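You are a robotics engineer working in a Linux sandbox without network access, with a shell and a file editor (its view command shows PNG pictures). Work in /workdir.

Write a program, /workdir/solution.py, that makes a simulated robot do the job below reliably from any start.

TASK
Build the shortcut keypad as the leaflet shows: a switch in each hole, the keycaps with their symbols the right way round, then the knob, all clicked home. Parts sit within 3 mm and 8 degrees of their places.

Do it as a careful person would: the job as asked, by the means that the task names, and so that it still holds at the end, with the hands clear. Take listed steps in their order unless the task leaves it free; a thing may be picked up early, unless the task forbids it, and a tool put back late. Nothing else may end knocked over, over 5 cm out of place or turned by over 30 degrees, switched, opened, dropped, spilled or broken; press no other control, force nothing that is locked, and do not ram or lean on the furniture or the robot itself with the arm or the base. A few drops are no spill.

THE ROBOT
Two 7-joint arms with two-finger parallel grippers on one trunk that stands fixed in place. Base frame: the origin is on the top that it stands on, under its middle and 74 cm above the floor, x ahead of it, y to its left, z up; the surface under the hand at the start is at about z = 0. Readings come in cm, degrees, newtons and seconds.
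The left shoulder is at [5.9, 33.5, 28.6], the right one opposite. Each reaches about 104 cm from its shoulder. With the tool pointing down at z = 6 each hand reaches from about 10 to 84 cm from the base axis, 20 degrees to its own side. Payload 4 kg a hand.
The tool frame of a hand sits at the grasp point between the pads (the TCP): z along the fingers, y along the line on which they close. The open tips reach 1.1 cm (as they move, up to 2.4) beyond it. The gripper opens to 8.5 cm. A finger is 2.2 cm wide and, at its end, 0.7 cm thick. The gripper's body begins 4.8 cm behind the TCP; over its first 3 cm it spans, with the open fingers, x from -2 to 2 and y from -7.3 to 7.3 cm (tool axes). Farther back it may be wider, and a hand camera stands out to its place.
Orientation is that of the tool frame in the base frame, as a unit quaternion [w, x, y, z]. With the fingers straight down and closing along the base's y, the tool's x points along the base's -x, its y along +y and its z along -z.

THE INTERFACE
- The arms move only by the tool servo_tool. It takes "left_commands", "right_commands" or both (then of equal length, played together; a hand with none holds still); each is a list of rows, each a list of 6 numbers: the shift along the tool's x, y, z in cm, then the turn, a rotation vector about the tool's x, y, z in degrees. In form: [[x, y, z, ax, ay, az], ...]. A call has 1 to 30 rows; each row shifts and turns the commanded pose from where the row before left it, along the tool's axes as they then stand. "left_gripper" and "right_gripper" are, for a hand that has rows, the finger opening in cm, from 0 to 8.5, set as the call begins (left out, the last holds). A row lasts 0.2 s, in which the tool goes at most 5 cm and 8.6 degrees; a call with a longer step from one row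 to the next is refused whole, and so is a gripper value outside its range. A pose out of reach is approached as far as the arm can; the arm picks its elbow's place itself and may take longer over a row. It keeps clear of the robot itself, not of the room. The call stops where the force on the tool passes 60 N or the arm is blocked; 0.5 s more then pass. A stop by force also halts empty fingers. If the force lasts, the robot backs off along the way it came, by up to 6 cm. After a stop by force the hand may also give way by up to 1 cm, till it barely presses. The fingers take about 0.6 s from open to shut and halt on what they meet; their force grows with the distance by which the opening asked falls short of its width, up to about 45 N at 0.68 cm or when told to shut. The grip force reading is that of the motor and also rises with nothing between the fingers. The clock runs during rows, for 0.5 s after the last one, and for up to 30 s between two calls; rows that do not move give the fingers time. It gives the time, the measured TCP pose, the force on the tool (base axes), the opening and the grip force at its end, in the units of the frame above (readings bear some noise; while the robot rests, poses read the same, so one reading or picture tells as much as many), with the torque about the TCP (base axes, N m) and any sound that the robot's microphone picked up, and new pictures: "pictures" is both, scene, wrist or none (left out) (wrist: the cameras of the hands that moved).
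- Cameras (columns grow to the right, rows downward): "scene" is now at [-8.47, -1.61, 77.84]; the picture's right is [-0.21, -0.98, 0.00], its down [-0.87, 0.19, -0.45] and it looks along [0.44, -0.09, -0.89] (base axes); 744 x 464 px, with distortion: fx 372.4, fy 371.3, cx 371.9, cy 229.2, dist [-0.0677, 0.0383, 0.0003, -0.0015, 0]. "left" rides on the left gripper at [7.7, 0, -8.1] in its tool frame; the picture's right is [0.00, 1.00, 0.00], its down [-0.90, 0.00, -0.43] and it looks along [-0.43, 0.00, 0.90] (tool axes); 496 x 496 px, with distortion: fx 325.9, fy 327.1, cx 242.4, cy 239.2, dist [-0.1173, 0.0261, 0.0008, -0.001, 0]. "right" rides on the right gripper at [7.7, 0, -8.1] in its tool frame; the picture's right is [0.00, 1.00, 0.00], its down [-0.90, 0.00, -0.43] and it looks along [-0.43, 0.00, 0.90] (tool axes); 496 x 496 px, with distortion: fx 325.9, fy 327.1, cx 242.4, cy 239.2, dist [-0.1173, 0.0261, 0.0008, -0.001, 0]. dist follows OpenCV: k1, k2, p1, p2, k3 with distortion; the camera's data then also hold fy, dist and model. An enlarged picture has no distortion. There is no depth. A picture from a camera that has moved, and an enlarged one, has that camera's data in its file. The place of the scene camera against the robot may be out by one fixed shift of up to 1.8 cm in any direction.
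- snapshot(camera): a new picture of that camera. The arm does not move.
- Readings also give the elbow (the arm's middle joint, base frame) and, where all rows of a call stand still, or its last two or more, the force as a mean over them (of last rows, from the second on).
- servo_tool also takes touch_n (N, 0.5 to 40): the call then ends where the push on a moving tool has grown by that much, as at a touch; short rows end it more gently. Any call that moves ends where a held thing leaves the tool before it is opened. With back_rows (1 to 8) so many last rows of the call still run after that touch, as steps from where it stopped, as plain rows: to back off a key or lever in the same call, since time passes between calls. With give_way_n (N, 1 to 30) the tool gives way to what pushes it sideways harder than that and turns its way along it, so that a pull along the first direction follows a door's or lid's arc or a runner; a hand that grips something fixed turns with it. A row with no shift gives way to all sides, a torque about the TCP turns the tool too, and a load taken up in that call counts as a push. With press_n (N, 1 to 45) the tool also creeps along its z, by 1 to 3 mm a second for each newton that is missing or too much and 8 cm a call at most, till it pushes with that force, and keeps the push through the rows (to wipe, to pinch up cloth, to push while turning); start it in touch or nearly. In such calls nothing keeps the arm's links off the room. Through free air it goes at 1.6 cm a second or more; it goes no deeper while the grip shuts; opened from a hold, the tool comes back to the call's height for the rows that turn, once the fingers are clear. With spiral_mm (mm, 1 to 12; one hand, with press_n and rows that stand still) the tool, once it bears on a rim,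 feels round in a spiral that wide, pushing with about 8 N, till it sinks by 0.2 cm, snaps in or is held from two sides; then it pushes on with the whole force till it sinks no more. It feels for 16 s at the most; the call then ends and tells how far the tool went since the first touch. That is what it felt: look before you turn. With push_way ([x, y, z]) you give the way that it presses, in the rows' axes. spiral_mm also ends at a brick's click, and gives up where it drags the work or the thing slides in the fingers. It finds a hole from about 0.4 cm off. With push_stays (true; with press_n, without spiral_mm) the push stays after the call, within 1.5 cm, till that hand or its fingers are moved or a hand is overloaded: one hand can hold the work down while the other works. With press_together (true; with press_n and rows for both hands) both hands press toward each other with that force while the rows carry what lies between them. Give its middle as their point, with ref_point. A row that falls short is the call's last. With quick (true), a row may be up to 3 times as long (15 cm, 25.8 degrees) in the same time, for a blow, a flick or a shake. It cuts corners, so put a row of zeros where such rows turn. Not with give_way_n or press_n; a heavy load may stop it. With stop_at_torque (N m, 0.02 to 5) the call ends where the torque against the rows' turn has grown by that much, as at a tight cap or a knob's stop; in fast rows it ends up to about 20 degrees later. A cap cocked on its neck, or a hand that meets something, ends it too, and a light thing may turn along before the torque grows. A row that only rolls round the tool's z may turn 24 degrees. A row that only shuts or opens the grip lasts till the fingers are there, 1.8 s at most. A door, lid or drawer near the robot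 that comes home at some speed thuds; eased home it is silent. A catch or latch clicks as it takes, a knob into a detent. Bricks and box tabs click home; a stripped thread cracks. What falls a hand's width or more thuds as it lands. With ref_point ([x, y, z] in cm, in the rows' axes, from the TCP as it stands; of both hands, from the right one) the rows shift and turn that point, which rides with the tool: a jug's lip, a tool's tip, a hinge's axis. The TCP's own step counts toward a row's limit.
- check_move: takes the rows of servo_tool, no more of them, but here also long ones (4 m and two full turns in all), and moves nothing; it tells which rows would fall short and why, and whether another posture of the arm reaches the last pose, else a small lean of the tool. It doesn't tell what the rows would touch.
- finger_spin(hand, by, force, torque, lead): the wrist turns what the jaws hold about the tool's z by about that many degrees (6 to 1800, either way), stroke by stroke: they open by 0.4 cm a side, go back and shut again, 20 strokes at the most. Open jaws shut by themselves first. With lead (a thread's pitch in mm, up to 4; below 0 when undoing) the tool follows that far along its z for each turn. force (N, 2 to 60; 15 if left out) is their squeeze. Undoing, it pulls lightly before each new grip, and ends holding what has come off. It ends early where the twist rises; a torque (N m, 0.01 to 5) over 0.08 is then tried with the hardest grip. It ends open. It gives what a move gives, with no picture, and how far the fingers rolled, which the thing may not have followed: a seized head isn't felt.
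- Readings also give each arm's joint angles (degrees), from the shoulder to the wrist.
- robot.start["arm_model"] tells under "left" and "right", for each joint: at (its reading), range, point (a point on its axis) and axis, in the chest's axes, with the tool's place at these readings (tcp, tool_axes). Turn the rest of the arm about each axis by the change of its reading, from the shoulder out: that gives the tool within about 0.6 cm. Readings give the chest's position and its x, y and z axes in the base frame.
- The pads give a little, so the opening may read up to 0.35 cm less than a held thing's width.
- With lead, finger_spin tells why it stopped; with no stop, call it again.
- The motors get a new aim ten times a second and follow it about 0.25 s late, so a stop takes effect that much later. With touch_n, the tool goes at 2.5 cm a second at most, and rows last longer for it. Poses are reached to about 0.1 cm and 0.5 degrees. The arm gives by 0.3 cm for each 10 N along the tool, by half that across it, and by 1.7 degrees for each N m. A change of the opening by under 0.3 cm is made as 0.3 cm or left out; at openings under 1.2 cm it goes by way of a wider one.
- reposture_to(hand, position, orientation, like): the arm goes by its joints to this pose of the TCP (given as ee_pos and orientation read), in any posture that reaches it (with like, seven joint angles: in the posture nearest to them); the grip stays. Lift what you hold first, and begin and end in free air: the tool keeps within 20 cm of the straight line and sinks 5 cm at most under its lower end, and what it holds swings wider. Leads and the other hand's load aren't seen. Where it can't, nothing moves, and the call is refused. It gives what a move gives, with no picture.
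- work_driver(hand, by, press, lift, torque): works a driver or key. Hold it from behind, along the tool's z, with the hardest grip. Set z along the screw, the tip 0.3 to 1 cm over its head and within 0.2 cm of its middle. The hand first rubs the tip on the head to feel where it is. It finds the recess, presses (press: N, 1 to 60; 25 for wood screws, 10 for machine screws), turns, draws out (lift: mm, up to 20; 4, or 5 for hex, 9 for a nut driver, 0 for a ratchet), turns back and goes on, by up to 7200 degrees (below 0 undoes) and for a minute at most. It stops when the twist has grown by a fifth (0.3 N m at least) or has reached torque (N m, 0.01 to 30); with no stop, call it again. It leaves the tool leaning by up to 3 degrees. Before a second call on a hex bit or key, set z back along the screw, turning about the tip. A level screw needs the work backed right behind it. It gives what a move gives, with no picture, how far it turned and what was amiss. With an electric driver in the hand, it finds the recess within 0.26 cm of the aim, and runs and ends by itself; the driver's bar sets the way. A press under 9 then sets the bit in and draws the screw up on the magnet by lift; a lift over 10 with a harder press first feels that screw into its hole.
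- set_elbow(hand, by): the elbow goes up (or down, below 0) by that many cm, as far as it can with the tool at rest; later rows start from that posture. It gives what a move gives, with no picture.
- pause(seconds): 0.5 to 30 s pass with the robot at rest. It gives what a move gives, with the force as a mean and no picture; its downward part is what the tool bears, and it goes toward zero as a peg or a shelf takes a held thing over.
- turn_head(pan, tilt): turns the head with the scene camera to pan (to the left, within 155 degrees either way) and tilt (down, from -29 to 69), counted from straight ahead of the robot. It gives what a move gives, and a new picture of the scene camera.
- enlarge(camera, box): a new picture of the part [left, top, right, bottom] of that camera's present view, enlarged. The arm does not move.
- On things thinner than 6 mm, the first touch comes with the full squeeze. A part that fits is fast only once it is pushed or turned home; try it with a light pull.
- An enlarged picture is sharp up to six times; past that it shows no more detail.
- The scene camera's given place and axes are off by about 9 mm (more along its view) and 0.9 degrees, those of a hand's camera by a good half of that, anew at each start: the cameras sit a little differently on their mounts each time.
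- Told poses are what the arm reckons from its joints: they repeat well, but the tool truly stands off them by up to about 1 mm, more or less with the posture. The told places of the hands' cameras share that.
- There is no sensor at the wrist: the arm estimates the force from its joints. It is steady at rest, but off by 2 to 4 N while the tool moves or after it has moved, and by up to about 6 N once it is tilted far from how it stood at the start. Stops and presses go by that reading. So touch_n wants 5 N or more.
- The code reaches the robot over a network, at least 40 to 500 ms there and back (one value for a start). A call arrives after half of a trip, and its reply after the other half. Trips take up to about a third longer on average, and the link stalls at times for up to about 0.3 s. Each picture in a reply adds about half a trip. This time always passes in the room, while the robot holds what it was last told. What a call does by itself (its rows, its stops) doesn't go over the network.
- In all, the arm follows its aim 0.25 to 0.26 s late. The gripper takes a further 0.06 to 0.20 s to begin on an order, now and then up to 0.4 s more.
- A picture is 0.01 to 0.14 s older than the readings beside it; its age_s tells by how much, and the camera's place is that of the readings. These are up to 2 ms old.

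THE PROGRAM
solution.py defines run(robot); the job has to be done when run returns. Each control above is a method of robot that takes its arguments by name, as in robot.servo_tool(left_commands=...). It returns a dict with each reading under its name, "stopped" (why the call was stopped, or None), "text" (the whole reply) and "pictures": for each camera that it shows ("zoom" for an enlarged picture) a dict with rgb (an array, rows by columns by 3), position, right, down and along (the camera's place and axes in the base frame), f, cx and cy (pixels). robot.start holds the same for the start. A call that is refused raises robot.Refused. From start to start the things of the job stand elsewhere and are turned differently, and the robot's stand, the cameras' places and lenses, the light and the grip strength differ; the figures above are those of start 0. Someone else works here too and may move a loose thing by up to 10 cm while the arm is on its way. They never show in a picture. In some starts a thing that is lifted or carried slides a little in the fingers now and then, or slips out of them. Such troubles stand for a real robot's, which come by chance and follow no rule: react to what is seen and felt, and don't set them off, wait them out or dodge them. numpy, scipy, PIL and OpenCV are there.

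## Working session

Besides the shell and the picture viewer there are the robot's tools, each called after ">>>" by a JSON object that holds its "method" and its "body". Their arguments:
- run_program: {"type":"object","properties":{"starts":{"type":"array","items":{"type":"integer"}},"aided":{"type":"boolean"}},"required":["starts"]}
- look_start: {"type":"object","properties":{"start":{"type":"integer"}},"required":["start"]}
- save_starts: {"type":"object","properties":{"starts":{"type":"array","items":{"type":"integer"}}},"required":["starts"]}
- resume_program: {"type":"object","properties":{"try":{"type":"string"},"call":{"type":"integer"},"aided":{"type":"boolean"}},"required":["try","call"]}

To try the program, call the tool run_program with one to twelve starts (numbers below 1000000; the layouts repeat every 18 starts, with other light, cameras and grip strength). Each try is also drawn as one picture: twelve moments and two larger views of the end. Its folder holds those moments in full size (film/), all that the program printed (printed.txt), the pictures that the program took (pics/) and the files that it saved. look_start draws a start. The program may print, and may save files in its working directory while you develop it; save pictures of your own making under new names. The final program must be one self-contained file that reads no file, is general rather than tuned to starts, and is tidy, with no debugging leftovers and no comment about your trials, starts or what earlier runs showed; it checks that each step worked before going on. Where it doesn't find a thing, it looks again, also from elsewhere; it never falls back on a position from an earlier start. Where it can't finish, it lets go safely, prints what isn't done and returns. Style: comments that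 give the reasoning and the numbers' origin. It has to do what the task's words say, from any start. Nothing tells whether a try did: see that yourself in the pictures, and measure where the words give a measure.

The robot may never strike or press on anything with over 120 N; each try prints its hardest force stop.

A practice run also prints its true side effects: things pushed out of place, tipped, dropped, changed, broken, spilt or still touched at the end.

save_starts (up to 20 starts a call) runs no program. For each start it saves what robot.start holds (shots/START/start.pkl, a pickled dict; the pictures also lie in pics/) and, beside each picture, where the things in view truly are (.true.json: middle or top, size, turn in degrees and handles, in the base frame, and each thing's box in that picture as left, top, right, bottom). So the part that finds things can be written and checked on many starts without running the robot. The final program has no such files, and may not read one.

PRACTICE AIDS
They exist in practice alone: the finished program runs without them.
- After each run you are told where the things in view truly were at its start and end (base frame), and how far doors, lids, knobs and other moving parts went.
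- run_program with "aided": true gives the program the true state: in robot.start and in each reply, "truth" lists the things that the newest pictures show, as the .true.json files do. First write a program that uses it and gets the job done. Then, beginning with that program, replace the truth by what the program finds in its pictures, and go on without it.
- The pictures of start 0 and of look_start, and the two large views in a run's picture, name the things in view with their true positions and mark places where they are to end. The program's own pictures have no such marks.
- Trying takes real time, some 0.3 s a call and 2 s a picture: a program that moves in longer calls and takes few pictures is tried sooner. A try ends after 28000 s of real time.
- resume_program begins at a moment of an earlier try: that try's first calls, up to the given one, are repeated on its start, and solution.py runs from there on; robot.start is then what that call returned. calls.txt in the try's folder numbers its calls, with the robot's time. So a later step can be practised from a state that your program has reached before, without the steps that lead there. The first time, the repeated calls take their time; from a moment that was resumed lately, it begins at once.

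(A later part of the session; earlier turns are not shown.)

View /workdir/tmp/m.png

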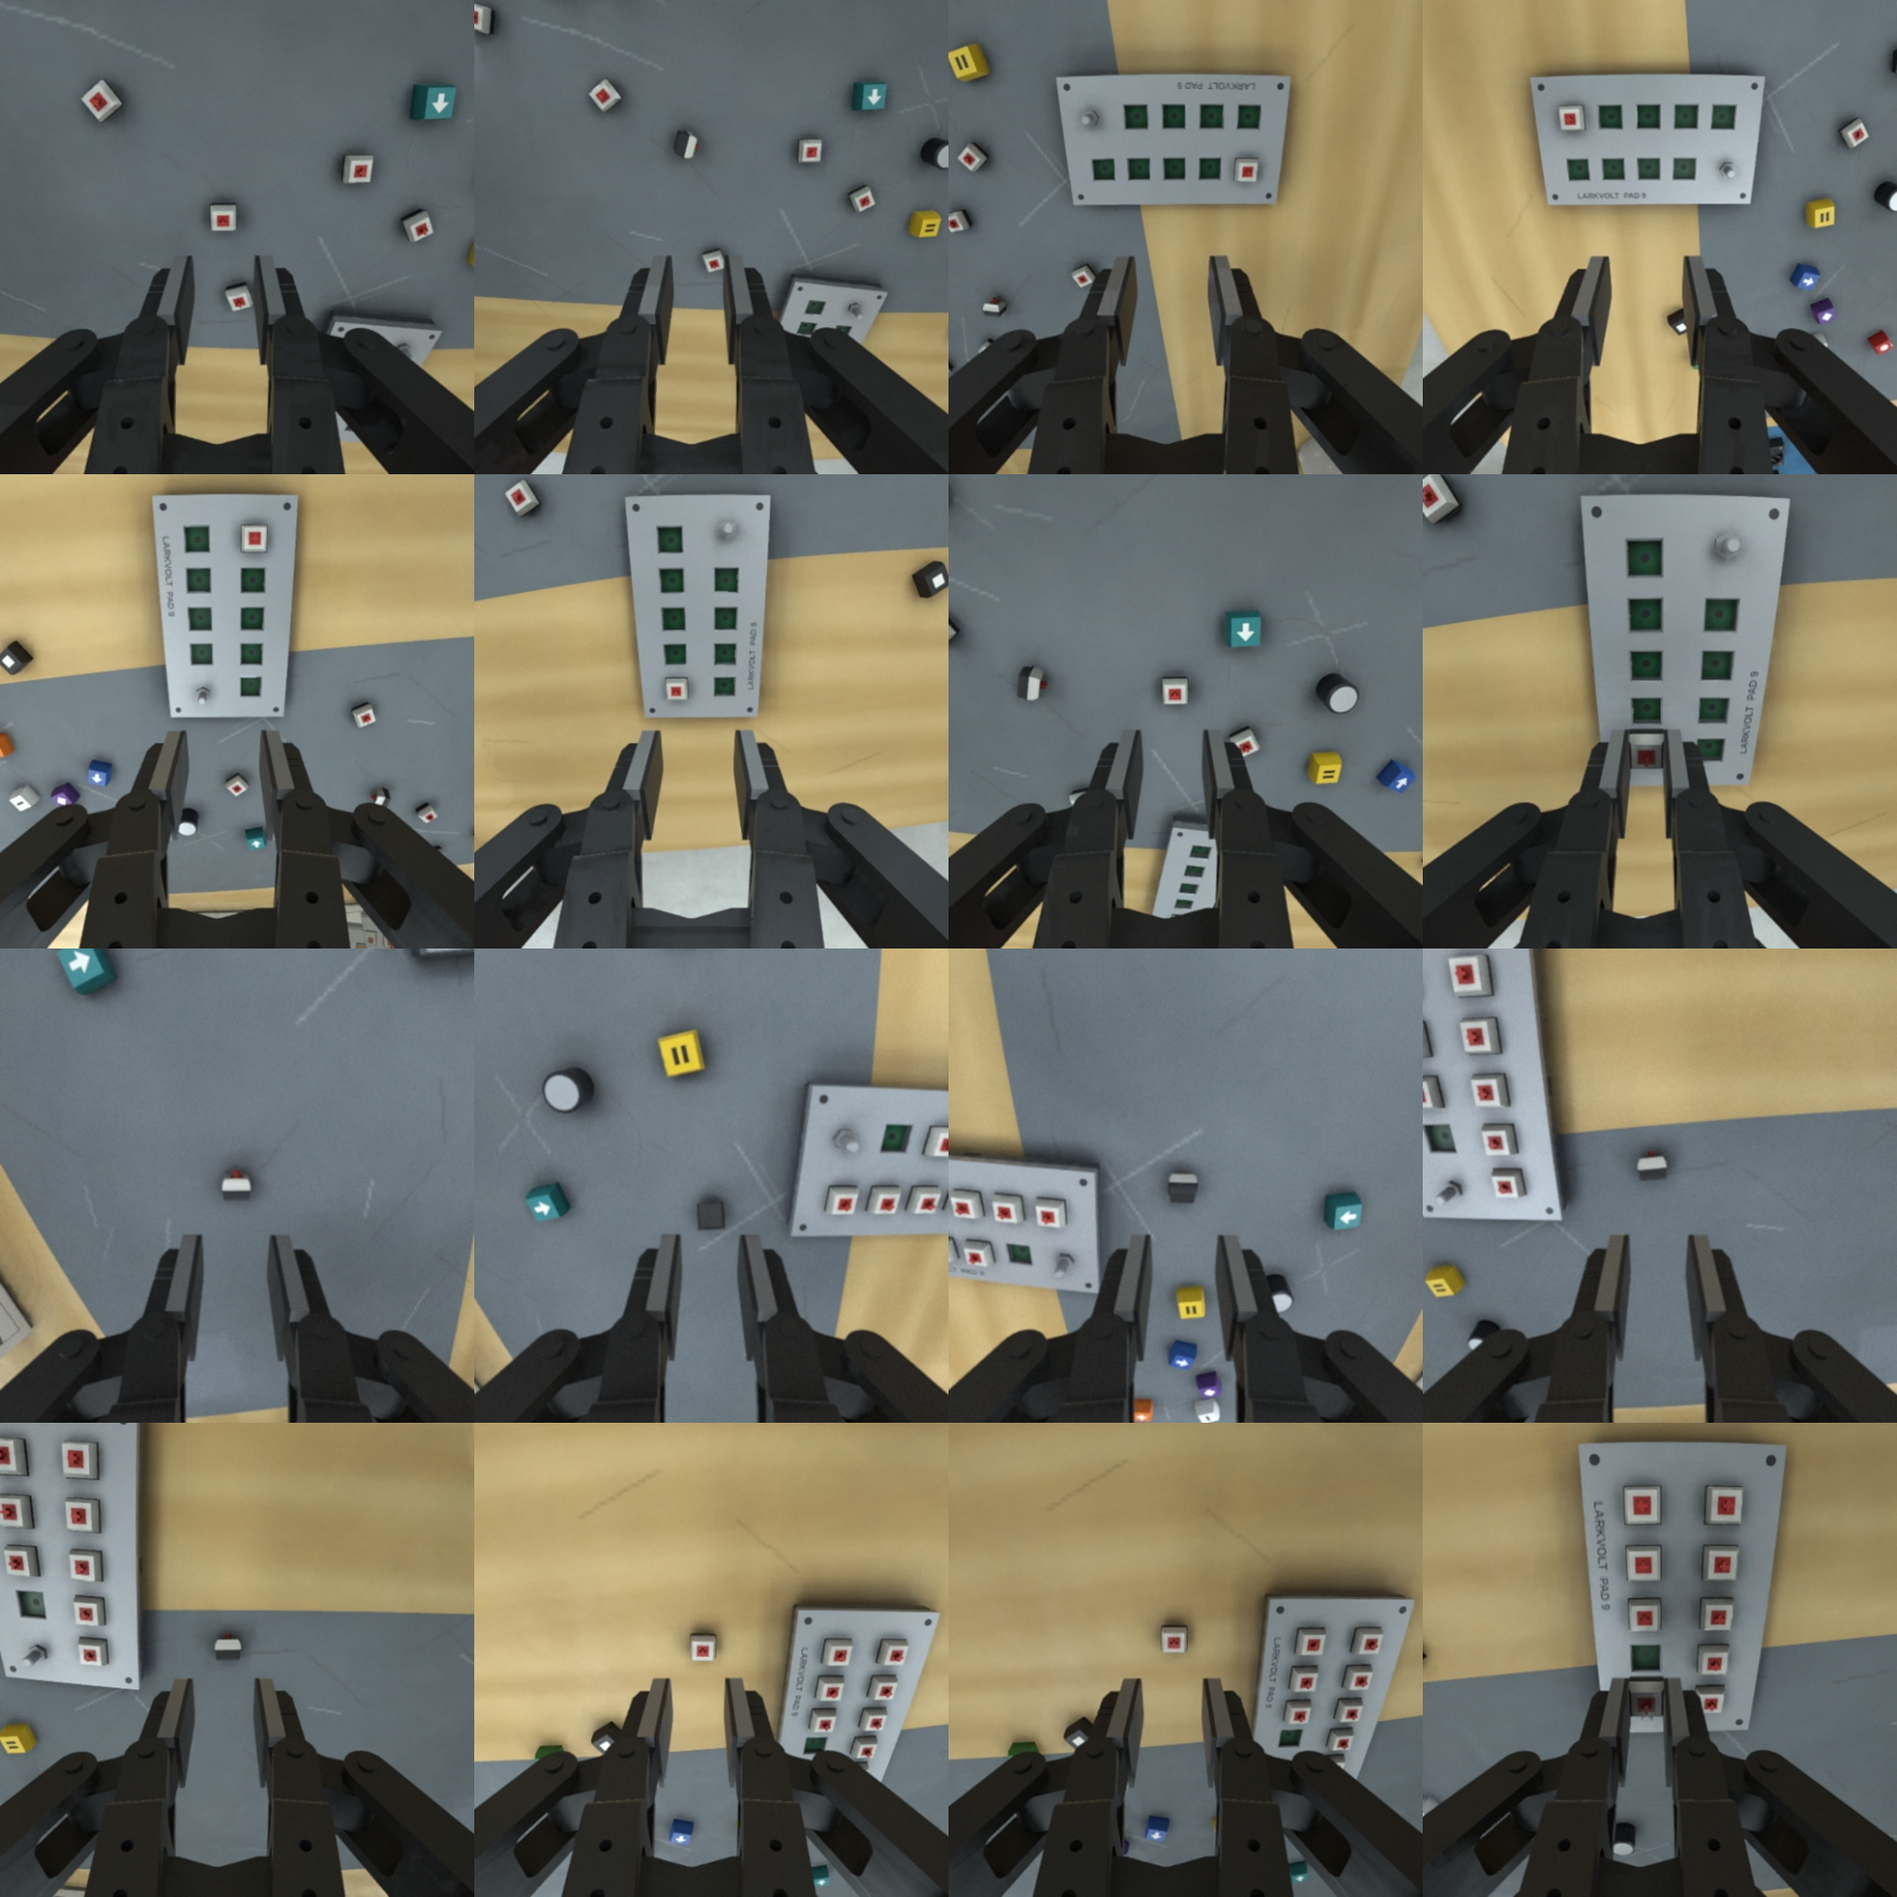

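```bash
cd /workdir && cat src/20_shapes.py | cut -c1-200; cat dev/base.py dev/lib.py dev/fake.py | head -120
```

```text
# ----------------------------------------------------------------------------------- shapes

class Solid:
    """A convex solid of one colour, lofted through rings: (anticlockwise outline, height)."""

    def __init__(self, colour, *rings):
        self.colour = np.array(colour, float) * np.ones(3)
        loops = np.array([np.c_[outline, np.full(len(outline), z)] for outline, z in rings])
        onward = np.roll(loops, -1, axis=1)
        sides = unit(np.cross(onward[:-1] - loops[:-1], loops[1:] - loops[:-1])).reshape(-1, 3)
        self.normals = np.vstack([[0, 0, -1], [0, 0, 1], sides])
        self.corners = loops.reshape(-1, 3)
        self.offsets = (self.corners @ self.normals.T).max(axis=0)
        around = np.stack([loops, onward], axis=2)
        upward = np.stack([loops[:-1], loops[1:]], axis=2)
        printed = rings[-1][1] - rings[0][1] < 0.02
        self.edges = around[-1] if printed else np.vstack([*around, *upward])

    def moved(self, shift):
        other = copy.copy(self)
        other.corners, other.edges = self.corners + shift, self.edges + shift
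        other.offsets = self.offsets + self.normals @ shift
        return other

    def distance(self, points):
        """A lower bound of the distance of each point; below zero inside."""
        return (points @ self.normals.T - self.offsets).max(axis=-1)


def rectangle(x0, x1, y0, y1):
    (x0, x1), (y0, y1) = sorted((x0, x1)), sorted((y0, y1))
    return np.array([[x0, y0], [x1, y0], [x1, y1], [x0, y1]], float)


def oblong(half_x, half_y):
    return rectangle(-half_x, half_x, -half_y, half_y)


def square(half):
    return oblong(half, half)


def disc(radius, sides=24):
    angle = np.arange(sides) * 2 * np.pi / sides
    return radius * np.c_[np.cos(angle), np.sin(angle)]


def prism(colour, outline, bottom, top):
    return Solid(colour, (outline, bottom), (outline, top))


def printed_on(colour, outline, height):
    return prism(colour, np.array(outline, float), height, height + 0.003)


def edge_points(shape, spacing, ends=False):
    """Points along all edges of a shape (a list of solids), and the edge's direction at each."""
    points, directions = [], []
    for start, end in np.vstack([solid.edges for solid in shape]):
        count = int(np.linalg.norm(end - start) / spacing + 0.5)
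        at = np.linspace(0, 1, count + 2) if ends else (np.arange(count) + 0.5) / max(count, 1)
        points.append(start + at[:, None] * (end - start))
        directions.append(np.tile(unit(end - start), (len(at), 1)))
    return np.vstack(points), np.vstack(directions)


def cast(bodies, eye, targets):
    """What the rays from the eye through the targets meet first among bodies: (shape, pose).

    Gives for each ray the index of the body (-1 for none), its colour and normal there, and
    the distance as a share of that to the target.
    """
    rays = targets - eye
    nearness = np.zeros(len(rays))
    which = np.full(len(rays), -1)
    colour, normal = np.zeros((2, len(rays), 3))
    for index, (shape, pose) in enumerate(bodies):
        origin = apply(inverse(pose), eye)
        local = (rays @ pose[:3, :3]).T
        for solid in shape:
            room = solid.offsets - solid.normals @ origin
            facing = np.flatnonzero(room < 0)
            if len(facing) in (0, len(room)):
                continue
            # One over the distance at which each ray crosses each face's plane.
            crossing = (solid.normals / (room[:, None] + 1e-12)) @ local
            entry = crossing[facing].min(axis=0)
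            hit = np.flatnonzero(entry > np.maximum(crossing[room >= 0].max(axis=0), nearness))
            face = facing[crossing[facing][:, hit].argmin(axis=0)]
            nearness[hit], which[hit], colour[hit] = entry[hit], index, solid.colour
            normal[hit] = solid.normals[face] @ pose[:3, :3].T
    return which, colour, normal, 1 / np.maximum(nearness, 1e-6)


# ------------------------------------------------------------------------------- the things
# Sizes were measured in enlarged pictures from several sides, to about 0.01 cm. Colours are
# relative to the white of the symbols. Each part stands on z = 0 of its own frame.

WHITE, BLACK, STEM_RED = 0.97, 0.2, (0.78, 0.26, 0.25)
PLATE_GREY = np.array([0.73, 0.76, 0.78])


@dataclass(eq=False)
class Kind:
    """A kind of part."""
    name: str
    shape: list
    symmetry: int       # in so many turns about its axis it looks the same
    width: float        # between the pads
    height: float
    grip: float         # height of the fingertips, so that the pads lie on its straight sides
    grip_range: tuple   # heights of the fingertips with which it can still be put in
    meets: float        # height of its foot over the plate where it meets its hole or post
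    seat: float         # and where it is home
    rests: tuple        # other tilts at which it can lie on a flat top


def keycap(name, colour, symmetry, *symbol, ink=WHITE):
    """The symbol is drawn as it stands on the finished keypad, seen from above."""
    shape = [Solid(colour, (square(0.9), 0), (square(0.9), 0.4), (square(0.748), 1.265))]
    shape += [printed_on(ink, outline, 1.265) for outline in symbol]
    shape += [printed_on(0.6 * np.array(colour), square(0.25), -0.003)]
    return Kind(name + " keycap", shape, symmetry, width=1.8, height=1.265, grip=0.08,
                grip_range=(-0.55, 0.5), meets=1.03, seat=0.66, rests=(100, 180))


ARROW = (np.array([[-0.47, -0.025], [0.47, -0.025], [0, 0.49]]),
         rectangle(-0.15, 0.15, -0.46, -0.02))
CAPS = [
    keycap("red", (0.73, 0.21, 0.20), 4, disc(0.4)),
    keycap("green", (0.26, 0.53, 0.30), 1, [[-0.305, -0.43], [0.44, 0], [-0.305, 0.43]]),
    keycap("yellow", (0.95, 0.82, 0.20), 2, rectangle(-0.34, -0.1, -0.39, 0.39),
           rectangle(0.1, 0.34, -0.39, 0.39), ink=BLACK),
    keycap("black", (BLACK,) * 3, 4, square(0.35)),
    keycap("blue", (0.21, 0.37, 0.68), 1, *ARROW),
    keycap("white", (WHITE,) * 3, 2, oblong(0.43, 0.122), ink=BLACK),
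    keycap("orange", (0.91, 0.49, 0.20), 4, oblong(0.435, 0.125), oblong(0.125, 0.435)),
    keycap("purple", (0.41, 0.29, 0.59), 4, disc(0.49, 4)),
    keycap("teal", (0.21, 0.54, 0.56), 1, *[-outline for outline in ARROW]),
]
# The pads' flat faces begin 0.12 cm above the fingertips. A switch is gripped between its
# flange and its sloping top, from which a hard grip would squeeze it out.
SWITCH = Kind("switch", [
    Solid(0.24, (square(0.63), 0), (square(0.7), 0.08), (square(0.7), 0.5)),
    prism(0.24, square(0.78), 0.5, 0.59),
    Solid(WHITE, (square(0.724), 0.59), (square(0.724), 0.88), (square(0.594), 1.14)),
    printed_on(STEM_RED, square(0.354), 1.14),
    prism(STEM_RED, oblong(0.204, 0.069), 1.14, 1.534),
    prism(STEM_RED, oblong(0.069, 0.204), 1.14, 1.534),
], 4, width=1.45, height=1.53, grip=0.58, grip_range=(0.45, 0.95), meets=0.0, seat=-0.5,
    rests=(79, 99, 137, 180))
KNOB = Kind("knob", [
    Solid(BLACK, (disc(1.0), 0), (disc(1.0), 1.6), (disc(0.9), 1.7)),
    printed_on((0.77, 0.81, 0.83), disc(0.8), 1.7),
    printed_on(0.1, disc(0.31, 12), -0.003),
], 360, width=2.0, height=1.7, grip=0.45, grip_range=(-0.2, 1.3), meets=1.3, seat=0.3,
    rests=(90, 180))
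KINDS = [SWITCH, *CAPS, KNOB]

# The keypad's frame lies in the middle of its plate, x to the right and y up as in the
# leaflet's view "from above", which has the row of five on top and the knob below right.
PLATE_HEIGHT = 1.6
PLATE_HALF = (7.2, 4.2)
HOLES = [(2.4 * column, 1.7) for column in range(-2, 3)]
HOLES += [(2.4 * column, -1.7) for column in range(-2, 2)]
SHAFT = (5.3, -1.7)
SCREWS = square(1) * (6.6, 3.6)
CASE = prism(0.3, oblong(7.1, 4.1), -PLATE_HEIGHT, -0.55)
PLATE = [prism(PLATE_GREY, oblong(*PLATE_HALF), -0.55, 0),
         *[printed_on(0.28, disc(0.215, 12) + screw, 0) for screw in SCREWS]]
PLATE_FITTINGS = [*[printed_on((0.18, 0.31, 0.25), square(0.75) + hole, 0) for hole in HOLES],
                  prism(0.7, disc(0.55, 6) + SHAFT, 0, 0.3),
                  prism(0.7, disc(0.3, 12) + SHAFT, 0.3, 1.3)]
# The leaflet's steps in their order: the switches of the row of five and of the row of four,
# the keycaps in reading order, the knob.
STEPS = [(SWITCH, hole) for hole in HOLES] + list(zip(CAPS, HOLES)) + [(KNOB, SHAFT)]

# The leaflet, an A3 sheet, leans back on its stand. Its frame lies in the middle of its lower
# edge, x along that edge and y up the sheet.
SHEET_WIDTH, SHEET_HEIGHT, SHEET_LEAN = 42.0, 29.7, 30.0


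def leaflet_print():
    """The leaflet's light and dark in cells of 0.25 cm: title, numbers and ten drawings."""
    marks = [(1.0, 12.3, 0.5, 2.6, 0.55)]
    spans = [(8.9, 13.1)] * 4 + [(9.5, 15.9)] + [(20.8, 28.4)] * 3 + [(21.0, 25.4)] * 2
    greys = [0.45, 0.75, 0.75, 0.75, 0.72, 0.72, 0.7, 0.7, 0.5, 0.5]
    for panel, (span, grey) in enumerate(zip(spans, greys)):
        left, top = 0.7 + 8.15 * (panel % 5), 3.0 + 13.3 * (panel // 5)
        marks.append((left + 0.4, left + 7.7, *span, grey))
        if panel < 8:
            marks.append((left, left + 1.4, top, top + 2.4, 0.4))
            marks.append((left + 4.8, left + 7.7, top, top + 2.4, 0.7))
    sheet = np.ones((int(4 * SHEET_HEIGHT), int(4 * SHEET_WIDTH)), np.float32)
    for *box, grey in marks:
        left, right, top, bottom = (round(4 * value) for value in box)
        sheet[top:bottom, left:right] = grey
    return sheet


def fingertip(gap):
    """How far the tips reach beyond the TCP at an opening; measured against the bench."""
    return float(np.interp(gap, (0, 2.0, 2.6, 3.5, 6.0, 8.5), (2.34, 2.34, 2.32, 2.24, 1.85, 1.1)))


def finger_shape(gap):
    """Pads, finger joints and links in the tool frame, as the hand's camera shows them."""
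    tip, shape = fingertip(gap), []
    for side in (-1, 1):
        def ring(half_x, inner, outer, z):
            return rectangle(-half_x, half_x, side * inner, side * outer), z
        pad = gap / 2 + 0.02
        shape += [prism(BLACK, ring(1.12, pad, pad + 0.75, 0)[0], tip - 3.9, tip),
                  Solid(BLACK, ring(0.8, pad + 0.1, pad + 2.3, tip - 3.9),
                        ring(0.8, pad + 0.1, pad + 1.4, tip - 1.2)),
                  Solid(BLACK, ring(2.0, 0.3, 7.3, -8.0), ring(2.0, pad * 0.5, pad + 4.6, -4.0),
                        ring(2.0, pad, pad + 2.9, tip - 3.6))]
    return shape


# The gripper's body, the wrist and the camera, in the tool frame. The wrist is 9.2 cm thick.
WRIST_SHAPE = [prism(WHITE, disc(4.7, 12), -36, -8), prism(BLACK, oblong(3.0, 4.3), -8, -4.8),
               prism(WHITE, rectangle(0, 9.7, -4.6, 4.6), -18, -7.2)]


import numpy as np, cv2, pickle, time
from scipy.spatial.transform import Rotation as Rot

def quat_R(q):
    return Rot.from_quat([q[1], q[2], q[3], q[0]]).as_matrix()
def R_quat(R):
    x,y,z,w=Rot.from_matrix(R).as_quat(); return [w,x,y,z]
def Rz(deg): return Rot.from_euler('z',deg,degrees=True).as_matrix()
DOWN=np.diag([-1.0,1.0,-1.0])
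def down(yaw, pitch=0.0):
    return Rz(yaw)@DOWN@Rot.from_euler('y',pitch,degrees=True).as_matrix()

class Bot:
    def __init__(s,robot):
        s.r=robot; s.last=dict(robot.start); s.n=0; s.log=[]
    def upd(s,r):
        s.last.update(r); return r
    def pose(s,h):
        return np.array(s.last[h+'_ee_pos'],float), quat_R(s.last[h+'_orientation'])
    def rows(s,h,p,R,step=4.5,turn=8.0,frm=None):
        p0,R0=frm or s.pose(h)
        p=np.array(p,float)
        rv=Rot.from_matrix(R0.T@R).as_rotvec()
        n=int(max(1,np.ceil(np.linalg.norm(p-p0)/step),np.ceil(np.degrees(np.linalg.norm(rv))/turn)))
        rows=[];Rc=R0
        dR=Rot.from_rotvec(rv/n).as_matrix()
        for i in range(n):
            rows.append([*(Rc.T@(p-p0)/n),*np.degrees(rv/n)]); Rc=Rc@dR
        return [[float(v) for v in r] for r in rows]
    def move(s,h,p,R,grip=None,step=4.5,turn=8.0,hold=0,**kw):
        rows=s.rows(h,p,R,step,turn)+[[0.0]*6]*hold
        r=None
        for i in range(0,len(rows),30):
            a={h+'_commands':rows[i:i+30]}
            if grip is not None: a[h+'_gripper']=grip
            r=s.upd(s.r.servo_tool(**a,**kw))
            if r['stopped']: print('STOP',r['stopped']); break
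        return r
    def save(s,name,r):
        pickle.dump(r,open(name+'.pkl','wb'))
    def zoom(s,cam,box,name):
        r=s.r.enlarge(camera=cam,box=[int(b) for b in box])
        s.save(name,r)
        cv2.imwrite(name+'.png',r['pictures']['zoom']['rgb'][:,:,::-1])
        return r
    def snap(s,cam,name):
        r=s.r.snapshot(camera=cam)
        s.save(name,r)
        cv2.imwrite(name+'.png',r['pictures'][cam]['rgb'][:,:,::-1])
        return r
def project(pic,P):
    P=np.atleast_2d(P)-pic['position']
    x=P@pic['right']/(P@pic['along']); y=P@pic['down']/(P@pic['along'])
    d=pic.get('dist')
    if d is not None:
        k1,k2,p1,p2,k3=d; r2=x*x+y*y; k=1+k1*r2+k2*r2*r2+k3*r2**3
        x,y=x*k+2*p1*x*y+p2*(r2+2*x*x), y*k+p1*(r2+2*y*y)+2*p2*x*y
    return np.c_[pic['f']*x+pic['cx'],pic.get('fy',pic['f'])*y+pic['cy']]
CAM_P=np.array([7.7,0,-8.1])
LOG=open('log.txt','w') if __name__!='base' else None
def log(*a):
    print(*a,file=LOG,flush=True)
def campic(b,h):
    p,R=b.pose(h); s=b.r.start; p0,R0=np.array(s[h+'_ee_pos']),quat_R(s[h+'_orientation']); c=s['pictures'][h]
    d=dict(c); D=R@R0.T
    d['position']=p+D@(c['position']-p0)
    for k in ('right','down','along'): d[k]=D@c[k]
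    return d
def zoom_at(b,h,P,rad,name):
    c=campic(b,h); u=project(c,P)[0]; w=max(42,rad*c['f']/((np.array(P)-c['position'])@c['along']))
    w=min(w,247); u=np.clip(u,w,495-w)
    r=b.r.enlarge(camera=h,box=[int(u[0]-w),int(u[1]-w),int(u[0]-w)+int(2*w),int(u[1]-w)+int(2*w)])
    d=dict(b.last); d.update(r); b.save(name,d); cv2.imwrite(name+'.png',r['pictures']['zoom']['rgb'][:,:,::-1])
    return r
def aim(P,yaw,dist,pitch=0,off=0):
    R=down(yaw,pitch); a=np.radians(25.5+off)
    return np.array(P)-R@(CAM_P+dist*np.array([-np.sin(a),0,np.cos(a)])),R
def brief(r,h):
    skip=('t','chest','head','elbow','joint','left' if h=='right' else 'right')
    return ' | '.join(l for l in r['text'].split('\n') if not any(l.startswith(s+':') or s in l.split(':')[0] and s!='t' for s in skip)).replace(h+'_','')
def precise(b,h,p,R,n=3,tag=''):
    for i in range(n):
        q,Q=b.pose(h)
        log('   err',tag,(q-p).round(3),np.degrees(Rot.from_matrix(R.T@Q).as_rotvec()).round(2))
        if i<n-1: b.move(h,p,R,hold=1)
Z=[0.0]*6
class Arm:
    def __init__(s,b,h):
        s.b=b; s.h=h; s.cmd=b.pose(h)
    def sv(s,rows,say=True,**kw):
        h=s.h
        if 'g' in kw: kw[h+'_gripper']=kw.pop('g')
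        r=s.b.upd(s.b.r.servo_tool(**{h+'_commands':rows},**kw))
        if say: log(kw,r['t'],brief(r,h))
        if r['stopped'] or 'press_n' in kw: s.cmd=s.b.pose(h)
        else:
            p,R=s.cmd
            for w in rows: p=p+R@w[:3]; R=R@Rot.from_rotvec(np.radians(w[3:])).as_matrix()
            s.cmd=(p,R)
        return r
    def go(s,p,R,step=4.5,turn=8,hold=1,say=False,again=True,**kw):
        rows=s.b.rows(s.h,p,R,step,turn,frm=s.cmd)+[Z]*hold
        for i in range(0,len(rows),30): r=s.sv(rows[i:i+30],say=say,**kw)
        q,Q=s.b.pose(s.h); log('   err',(q-p).round(3),np.degrees(Rot.from_matrix(Q@R.T).as_rotvec()).round(2))
        if np.linalg.norm(q-p)>.25 and again: s.cmd=(q,Q); return s.go(p,R,step,turn,hold,say,again=False)
        return r
    def trim(s,p,R,dz=0):
        q,Q=s.b.pose(s.h); cp,cR=s.cmd
        p=np.array(p)+[0,0,dz]
        s.sv(s.b.rows(s.h,cp+p-q,R@Q.T@cR,frm=s.cmd)+[Z],say=False)
        q,Q=s.b.pose(s.h); log('   trim',(q-p).round(3),np.degrees(Rot.from_matrix(Q@R.T).as_rotvec()).round(2))
import glob,pickle,json,time,sys,os
LEVEL=1
def note(*a,level=1):
    if level<=LEVEL: print(*[(x[:3,3].round(2),angles_of(x).round(1)) if getattr(x,'shape',None)==(4,4) else x for x in a])
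for f in sorted(glob.glob('/workdir/src/[1-8]*.py')): exec(compile(open(f).read(),f,'exec'))
sys.path.insert(0,'/workdir/dev')
from mont import mont
def lens(c=None):
    m=np.eye(4)
```

```bash
cd /workdir && cat src/30_vision.py | cut -c1-200 | head -420
```

```text
# ----------------------------------------------------------------------------------- vision

class Camera:
    """One of the robot's cameras, with what has been learnt about it."""

    def __init__(self, robot, name):
        self.robot, self.name = robot, name
        self.mount = np.eye(4)      # its true pose in its told frame
        self.zero = 0.0             # the told height at which the bench truly lies
        self.tint = np.ones(3)      # its colour cast
        self.white = 255.0          # the level at which it shows a white top

    def view(self):
        return View(self.robot.snapshot(camera=self.name)["pictures"][self.name], self)

    def close_up(self, guide, point, radius):
        """An enlarged view of the place where a plain one, the guide, shows that point."""
        share = np.clip(2 * radius / guide.pixel_size(point) / guide.size[1], 1 / 6, 1)
        size = (share * guide.size).astype(int)
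        corner = np.clip(guide.project(point) - size / 2, 0, guide.size - size).astype(int)
        reply = self.robot.enlarge(camera=self.name, box=np.r_[corner, corner + size].tolist())
        return View(reply["pictures"]["zoom"], self)


class View:
    """A picture with its camera. blockers are the bodies that are known to be in the way."""

    def __init__(self, picture, camera, blockers=()):
        self.picture = picture
        self.tint, self.white = camera.tint.astype(np.float32), camera.white
        self.image = np.asarray(picture["rgb"], np.float32) / self.tint
        self.size = np.array(self.image.shape[1::-1])
        self.focal = np.array([picture["f"], picture.get("fy", picture["f"])], float)
        self.centre = np.array([picture["cx"], picture["cy"]], float)
        self.distortion = picture.get("dist")
        self.told = raised(frame(picture["position"]), -camera.zero)
        axes = np.column_stack([picture[axis] for axis in ("right", "down", "along")])
        self.told[:3, :3] = Rotation.from_matrix(axes).as_matrix()
        self.pose = self.told @ camera.mount
        self.eye = self.pose[:3, 3]
        self.blockers = list(blockers)
        self.blurred = {}

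    def remounted(self, mount):
        other = copy.copy(self)
        other.pose = self.told @ mount
        other.eye = other.pose[:3, 3]
        return other

    def project(self, points, camera=None):
        local = apply(inverse(self.pose if camera is None else camera), points)
        # The lens model holds only near the field of view, so what lies far outside is clipped.
        slope = np.clip(local[..., :2] / np.maximum(local[..., 2:], 1e-3), -1.5, 1.5)
        if self.distortion is not None:
            k1, k2, p1, p2, k3 = self.distortion
            x, y = slope[..., 0], slope[..., 1]
            r2 = x * x + y * y
            radial = 1 + r2 * (k1 + r2 * (k2 + r2 * k3))
            slope = np.stack([x * radial + 2 * p1 * x * y + p2 * (r2 + 2 * x * x),
                              y * radial + 2 * p2 * x * y + p1 * (r2 + 2 * y * y)], axis=-1)
        return slope * self.focal + self.centre

    def inside(self, pixels, border=0.0):
        return ((pixels >= border) & (pixels <= self.size - 1 - border)).all(axis=-1)

    def pixel_size(self, point):
        return float(np.linalg.norm(point - self.eye) / self.focal[0])

    def at_height(self, points, height):
        """Where the rays through the points are at that height."""
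        rays = points - self.eye
        return self.eye + rays * (height - self.eye[2]) / rays[..., 2:]

    def at_pixels(self, pixels, blur=0.5, smooth=cv2.INTER_LINEAR):
        """Colours at a two-dimensional array of pixel places."""
        blur = max(0.5, round(2 * blur) / 2)
        if blur not in self.blurred:
            self.blurred[blur] = cv2.GaussianBlur(self.image, (0, 0), blur)
        return cv2.remap(self.blurred[blur], pixels.astype(np.float32), None, smooth,
                         borderMode=cv2.BORDER_REPLICATE)

    def at_grid(self, grid):
        """Colours at a regular grid of points, and which of them are in the picture."""
        pixels = self.project(grid)
        step = np.linalg.norm(grid[0, 1] - grid[0, 0]) / self.pixel_size(grid.mean(axis=(0, 1)))
        return self.at_pixels(pixels, 0.35 * step), self.inside(pixels)


def plane_grid(pose, half_x, half_y, step):
    """Points on the x-y plane of a pose; columns run along x and rows along y."""
    x, y = np.meshgrid(*[np.arange(-round(half / step), round(half / step) + 1) * step
                         for half in (half_x, half_y)])
    return apply(pose, np.dstack([x, y, np.zeros_like(x)]))


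def facing(eye, point):
    """A pose at the point whose x-y plane faces the eye."""
    pose = frame(point)
    pose[:3, 2] = unit(point - eye)
    pose[:3, 0] = unit(np.cross(pose[:3, 2], (0.01, 0.02, 1)))
    pose[:3, 1] = np.cross(pose[:3, 2], pose[:3, 0])
    return pose


def render(bodies, eye, grid):
    """The bodies' colours along the rays through a grid, and which body each ray meets."""
    which, colour, normal, _ = cast(bodies, eye, grid.reshape(-1, 3))
    lit = colour * (0.58 + 0.42 * np.maximum(normal[:, 2:], 0))   # the light comes from above
    return lit.reshape(grid.shape).astype(np.float32), which.reshape(grid.shape[:2])


def likeness(view, shape, pose):
    """The correlation of the picture with the shape drawn at that pose, 1 at best."""
    corners = apply(pose, np.vstack([solid.corners for solid in shape]))
    middle = (corners.min(axis=0) + corners.max(axis=0)) / 2
    radius = np.linalg.norm(corners - middle, axis=1).max()
    grid = plane_grid(facing(view.eye, middle), radius, radius, radius / 45)
    drawn, which = render([(shape, pose), *view.blockers], view.eye, grid)
    seen, visible = view.at_grid(grid)
    use = cv2.erode(((which == 0) & visible).astype(np.uint8), np.ones((3, 3))) > 0
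    if use.sum() < 200:
        return 0.0
    return float(np.corrcoef(cv2.GaussianBlur(drawn, (0, 0), 0.6)[use].ravel(),
                             seen[use].ravel())[0, 1])


def visible_edges(view, shape, pose):
    """Points on the edges that the shape shows (in its frame), with their pixels and the
    directions along the edges in the picture."""
    pixel = view.pixel_size(pose[:3, 3])
    points, directions = edge_points(shape, 3 * pixel)
    world, along = apply(pose, points), directions @ pose[:3, :3].T
    sideways = unit(np.cross(world - view.eye, along)) * pixel
    # Rays to both sides tell whether the point shows as one clean step between two faces.
    probes = np.concatenate([world + k * sideways for k in (-2.4, -0.6, 0.6, 2.4)])
    which, colour, normal, depth = (
        values.reshape(4, len(points), *values.shape[1:])
        for values in cast([(shape, pose), *view.blockers], view.eye, probes))

    def alike(i, j):
        return ((which[i] == which[j]) & (np.abs(colour[i] - colour[j]).sum(axis=1) < 0.05)
                & (np.linalg.norm(normal[i] - normal[j], axis=1) < 0.6))

    behind = (depth - 1) * view.focal[0] * pixel
    own = ((np.abs(behind[1:3]) < 6 * pixel) & (which[1:3] == 0)).any(axis=0)
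    uncovered = ((which <= 0) | (behind > 0.5)).all(axis=0)
    use = own & uncovered & alike(0, 1) & alike(2, 3) & ~alike(1, 2)
    pixels = view.project(world[use])
    return points[use], pixels, unit(view.project(world[use] + 0.01 * along[use]) - pixels)


def slide_onto_edges(view, shape, pose, half):
    """Shifts a shape sideways, by up to half cm, to where most of its edges meet edges of the
    picture. Steps in brightness count by their ratio, so that shade makes no difference."""
    _, pixels, tangent = visible_edges(view, shape, pose)
    if not len(pixels):
        return pose
    soft = cv2.GaussianBlur(np.log(view.image + 15), (0, 0), 1.5)
    slopes = [cv2.Sobel(soft, -1, *order) / 8 for order in ((1, 0), (0, 1))]
    places = plane_grid(pose, half, half, 2 * view.pixel_size(pose[:3, 3])).reshape(-1, 3)
    trial = (pixels + (view.project(places) - view.project(pose[:3, 3]))[:, None]).astype(np.float32)
    slope_x, slope_y = (cv2.remap(slope, trial, None, cv2.INTER_NEAREST) for slope in slopes)
    across = np.linalg.norm(slope_y * tangent[:, :1] - slope_x * tangent[:, 1:], axis=2)
    best = places[np.minimum(across, 0.05).sum(axis=1).argmax()]
    return shifted(pose, best - pose[:3, 3])


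def match_edges(view, shape, pose, reach):
    """Pairs points on the shape's visible edges with the edges of the picture.

    Gives the points (in the shape's frame), the pixels where their edges were found within
    reach pixels, the directions across the edges, and weights that are 0 where none was found.
    """
    points, pixels, tangent = visible_edges(view, shape, pose)
    inside = view.inside(pixels, reach + 3)
    points, pixels, tangent = points[inside], pixels[inside], tangent[inside]
    if not len(points):
        return points, pixels, pixels, np.zeros(0)
    across = tangent[:, ::-1] * (-1, 1)
    offsets = np.arange(-reach - 1, reach + 1.01, 0.25)
    line = pixels[:, None] + offsets[:, None] * across[:, None]
    profile = sum(view.at_pixels(line + k * tangent[:, None], 0.5, cv2.INTER_CUBIC)
                  for k in (-1, 0, 1)) / 3
    slope = np.linalg.norm(profile[:, 4:] - profile[:, :-4], axis=2)
    before, here, after = slope[:, :-2], slope[:, 1:-1], slope[:, 2:]
    offsets = offsets[3:-3]
    peaks = np.where((here >= before) & (here > after), here, 0)
    best = (np.arange(len(points)), (peaks / (1 + (offsets / reach) ** 2)).argmax(axis=1))
    bend = np.minimum(before[best] - 2 * here[best] + after[best], -1e-6)
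    offset = offsets[best[1]] + 0.25 * np.clip((before[best] - after[best]) / (2 * bend), -1, 1)
    weight = np.clip((peaks[best] - 3) / 12, 0, 1)     # the grain makes slopes of about 3 levels
    return points, pixels + offset[:, None] * across, across, weight


def fit_edges(view, shape, pose, spread, reaches=(4, 2.5, 1.5)):
    """Moves a shape till its edges lie on those of the picture.

    spread is the doubt about the given pose: x, y, z, yaw, pitch, roll in its own frame. Gives
    the new pose and the share of its edges that the picture confirms.
    """
    spread = np.maximum(spread, 1e-4)
    change, support = np.zeros(6), 0.0
    for reach in reaches:
        points, found, across, weight = match_edges(view, shape, pose @ nudge(change), reach)
        if weight.sum() < 8:
            return pose, 0.0

        def misses(trial):
            return ((view.project(apply(pose @ nudge(trial), points)) - found) * across).sum(axis=1)

        for _ in range(4):
            miss = misses(change)
            slopes = np.array([(misses(change + 1e-3 * axis) - miss) / 1e-3 for axis in np.eye(6)])
            trusted = slopes * weight / (1 + (4 * miss / reach) ** 2)
            change = change - np.linalg.solve(trusted @ slopes.T + np.diag(spread ** -2),
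                                              trusted @ miss + change / spread ** 2)
        # Edges are found to a pixel, and the shapes are known to 0.02 cm.
        close = np.abs(misses(change)) < max(0.8, 0.025 / view.pixel_size(pose[:3, 3]))
        support = float(np.mean((weight > 0.15) & close))
    return pose @ nudge(change), support


def local_peaks(values, window, least):
    """The (row, column) of the values that are the greatest in their window, greatest first."""
    tops = (values >= cv2.dilate(values, np.ones((window, window), np.uint8))) & (values > least)
    kept = []
    for peak in np.argwhere(tops)[np.argsort(-values[tops])]:
        if all(np.abs(peak - other).max() > window // 2 for other in kept):
            kept.append(peak)
    return [tuple(peak) for peak in kept]


# -------------------------------------------------------------------------- finding things

def keypad_shape(fitted):
    """The keypad with the parts of the given steps on it."""
    shape = PLATE + [CASE] + PLATE_FITTINGS
    for kind, place in fitted:
        shape = shape + [solid.moved((*place, kind.seat)) for solid in kind.shape]
    return shape


def fit_keypad(view, pose, fitted, spread, reaches=(5, 3, 1.5)):
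    """Fits the plate's outline and screws, which stay in sight whatever is on the keypad."""
    with_parts = copy.copy(view)
    with_parts.blockers = view.blockers + [(keypad_shape(fitted)[len(PLATE) + 1:], pose)]
    return fit_edges(with_parts, PLATE, pose, spread, reaches)


def measure_keypad(view, pose, fitted):
    """The keypad's exact pose, if the view shows it within 0.5 cm of the given one, or None."""
    closely, whole = (0.3, 0.3, 0.1, 2, 0, 0), keypad_shape(fitted)
    # Little of the plate's ends may be in sight, so the holes and keys settle the place along it.
    rough = slide_onto_edges(view, whole, frame((*pose[:2, 3], PLATE_HEIGHT), yaw_of(pose)), 0.5)
    fits = []
    # An end of the plate shows two edges close together, and a fit can lock onto the wrong one.
    for along in (-0.15, 0, 0.15):
        pose, overall = fit_edges(view, whole, rough @ frame((along, 0, 0)), closely)
        fits.append((*fit_keypad(view, pose, fitted, closely, (2.5, 1.5)), overall))
    pose, support, overall = max(fits, key=lambda fit: fit[1] + fit[2])
    note("  keypad fit", pose, round(support, 2), round(overall, 2))  #dbg
    return pose if support > 0.75 and overall > 0.55 else None


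def find_keypad(view, around, half, fitted, spread=(1, 1, 0, 5, 0, 0), yaw=None, rises=(0,)):
    """The keypad's pose within half cm of a point at the plate's height, or None.

    If a yaw is given, the keypad has turned less than a quarter turn from it. rises are the
    errors of that height that are tried.
    """
    step = 0.2
    grid = plane_grid(frame(around), half + 9, half + 9, step)
    top, visible = view.at_grid(grid)
    visible &= render(view.blockers, view.eye, grid)[1] < 0
    visible = cv2.erode(visible.astype(np.uint8), np.ones((5, 5)))
    top = np.log(top + 20)
    slope_x, slope_y = (cv2.Sobel(top, -1, *order) / 8 for order in ((1, 0), (0, 1)))
    best, best_yaw = np.zeros((2, *visible.shape), np.float32)
    for angle in np.arange(-90, 90, 3) + (yaw or 0):
        # Looks for a rectangle of edges with the blank rim of the plate inside it.
        score, turn = 0, frame(yaw=angle)[:2, :2]
        for axis in (0, 1):
            edge = np.linalg.norm(slope_x * turn[0, axis] + slope_y * turn[1, axis], axis=2)
            edge = np.minimum(edge / 0.08, 1).astype(np.float32) * visible
            stencil = np.zeros((91, 91), np.float32)
            run = np.arange(0.3 - PLATE_HALF[1 - axis], PLATE_HALF[1 - axis] - 0.2, step)
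            for side, (inset, vote) in itertools.product((-1, 1), ((0, 1), (0.7, -0.7))):
                line = (np.outer(run, turn[:, 1 - axis])
                        + side * (PLATE_HALF[axis] - inset) * turn[:, axis])
                column, row = np.round(line / step + 45).astype(int).T
                np.add.at(stencil, (row, column), vote / len(run) / 4)
            score = score + cv2.filter2D(edge, -1, stencil, borderType=cv2.BORDER_CONSTANT)
        best_yaw[score > best] = angle
        best = np.maximum(best, score)
    shape, found = keypad_shape(fitted), []
    flips = (0, 180) if yaw is None else (0,)
    for peak, flip, rise in itertools.product(local_peaks(best, 7, 0.15)[:6], flips, rises):
        pose = frame(view.at_height(grid[peak], around[2] + rise), best_yaw[peak] + flip)
        pose = fit_keypad(view, pose, fitted, spread, (7, 4, 2.5, 1.5))[0]
        found.append((likeness(view, shape, pose), pose))
    score, pose = max(found, key=lambda entry: entry[0], default=(0, None))
    note("find_keypad", sorted([round(s, 2) for s, _ in found])[::-1][:4], pose)  #dbg
    return pose if score > 0.5 else None


def white_of(view, keypad):
    """The colour in which the picture would show white, from the grey rim of the plate."""
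    rim = [[(x, y, 0) for x in np.arange(-5.5, 5.6, 0.5) for y in (-3.9, 3.3, 3.9)]]
    grey = np.median(view.at_pixels(view.project(apply(keypad, rim)))[0], axis=0)
    return grey * view.tint / PLATE_GREY


def calibrate(camera, sightings, keypad, doubt):
    """Sets the camera's mount and tint by views of the bare keypad: (view, pose fitted in it).

    doubt is that about the keypad's x, y and yaw. Gives the keypad's better pose, and the
    share of its edges that the views then confirm.
    """
    # The plate's outline looks the same after half a turn.
    sightings = [(view, pose @ frame(yaw=0 if pose[:2, 0] @ keypad[:2, 0] > 0 else 180))
                 for view, pose in sightings]
    # The mounts are told to be off by about a centimetre and a degree at most.
    change, spread = np.zeros(9), np.r_[np.ones(6), doubt]

    def placed(trial):
        return keypad @ frame((trial[6], trial[7], 0), trial[8])

    def misses(trial, view, points, found, across):
        pixels = view.project(apply(placed(trial), points), view.told @ nudge(trial))
        return ((pixels - found) * across).sum(axis=1)

    def all_misses(trial):
        return np.concatenate([trial / spread] + [
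            misses(trial, *match) * weight * 10 / len(weight) ** 0.5 for *match, weight in matches])

    for reach in (1.5, 6, 3, 2.5):
        matches = [(view, *match_edges(view, PLATE, pose, reach)) for view, pose in sightings]
        matches = [match for match in matches if len(match[-1])]
        change = least_squares(all_misses, change, loss="soft_l1").x
        camera.mount = nudge(change)
        # From here on the edges are sought where all the views together put them.
        sightings = [(view.remounted(camera.mount), placed(change)) for view, _ in sightings]
    support = np.mean([np.mean((np.abs(misses(change, *match)) < 2) & (weight > 0.15))
                       for *match, weight in matches])
    whites = np.array([white_of(*sighting) for sighting in sightings])
    camera.tint = np.median(whites / whites.mean(axis=1, keepdims=True), axis=0)
    camera.white = whites.mean(axis=1).max()
    note("calibrate", camera.name, len(sightings), change.round(3), "rms px", round(float(np.sqrt((all_misses(change)[9:] ** 2).sum() / len(sightings)) / 10), 2), camera.tint.round(2), round(camera.ze
    return placed(change), support


def sheet_pose(x, y, yaw):
    return frame((x, y, 0.2), yaw, roll=90 - SHEET_LEAN)


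def find_leaflet(view, keypad):
    """The pose of the leaflet's stand, or None. It is sought facing the keypad, within 55 cm."""
    sheet = leaflet_print()
    bright = view.image.min(axis=2)

    def matcher(cell, blur):
        rows, columns = np.mgrid[3:sheet.shape[0] - 2:cell, 3:sheet.shape[1] - 2:cell]
        points = np.c_[(columns.ravel() + 0.5) / 4 - SHEET_WIDTH / 2,
                       SHEET_HEIGHT - (rows.ravel() + 0.5) / 4, np.zeros(rows.size)]
        wanted = cv2.GaussianBlur(sheet, (0, 0), 4 * blur)[rows, columns].ravel()
        wanted = unit(wanted - wanted.mean())
        soft = cv2.GaussianBlur(bright, (0, 0), blur / view.pixel_size(keypad[:3, 3]))

        def correlation(pose, shifts):
            pixels = view.project(apply(pose, points) + shifts[:, None]).astype(np.float32)
            seen = cv2.remap(soft, pixels, None, cv2.INTER_LINEAR)
            return unit(seen - seen.mean(axis=1, keepdims=True)) @ wanted
        return correlation

    # The print is matched coarsely at every place and turn, then finely from the best of them.
    rough, tries = matcher(8, 0.8), []
    in_front = plane_grid(frame((0, 30, 0)), 35, 25, 1.5).reshape(-1, 3)
    for yaw in range(0, 360, 5):
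        shifts = apply(frame((*keypad[:2, 3], 0), yaw), in_front)
        scores = rough(sheet_pose(0, 0, yaw), shifts)
        tries.append((scores.max(), (*shifts[scores.argmax(), :2], yaw)))
    fine, results = matcher(3, 0.3), []
    for _, start in sorted(tries, reverse=True)[:8]:
        simplex = np.vstack([start, start + np.diag([1.0, 1.0, 3.0])])
        results.append(minimize(lambda place: -fine(sheet_pose(*place), np.zeros((1, 3)))[0], start,
                                method="Nelder-Mead",
                                options=dict(initial_simplex=simplex, xatol=0.05, fatol=1e-3)))
    best = min(results, key=lambda result: result.fun)
    note("leaflet", best.x.round(1), [round(-float(r.fun), 2) for r in results])  #dbg
    return frame((*best.x[:2], 0), best.x[2]) if -best.fun > 0.58 else None


# Scores from which a thing counts as a part where one is expected, from which it does so
# anywhere, and from which no other reading is tried. Marks and shadows score under 0.5.
PLAUSIBLE, LIKELY, SURE = 0.58, 0.68, 0.77
# The doubt about a reading's pose: upright on the bench, tipped over, or lying anyhow.
UPRIGHT, TIPPED = (0.2, 0.2, 0.03, 6, 0, 0), (0.1, 0.1, 0.1, 3, 3, 3)
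ANYHOW = (0.5, 0.5, 0.5, 12, 12, 12)


@dataclass(eq=False)
class Part:
    """A loose part as last seen. Its kind is None for a thing that is only in the way."""
    kind: Kind
    pose: np.ndarray
    score: float

    @property
    def middle(self):
        return apply(self.pose, (0, 0, self.kind.height / 2 if self.kind else 0.8))


def lowest(shape, pose):
    return min(apply(pose, solid.corners)[:, 2].min() for solid in shape)


def centred(kind, pose):
    """The pose of a part whose middle is at the given one."""
    return pose @ frame((0, 0, -kind.height / 2))
```

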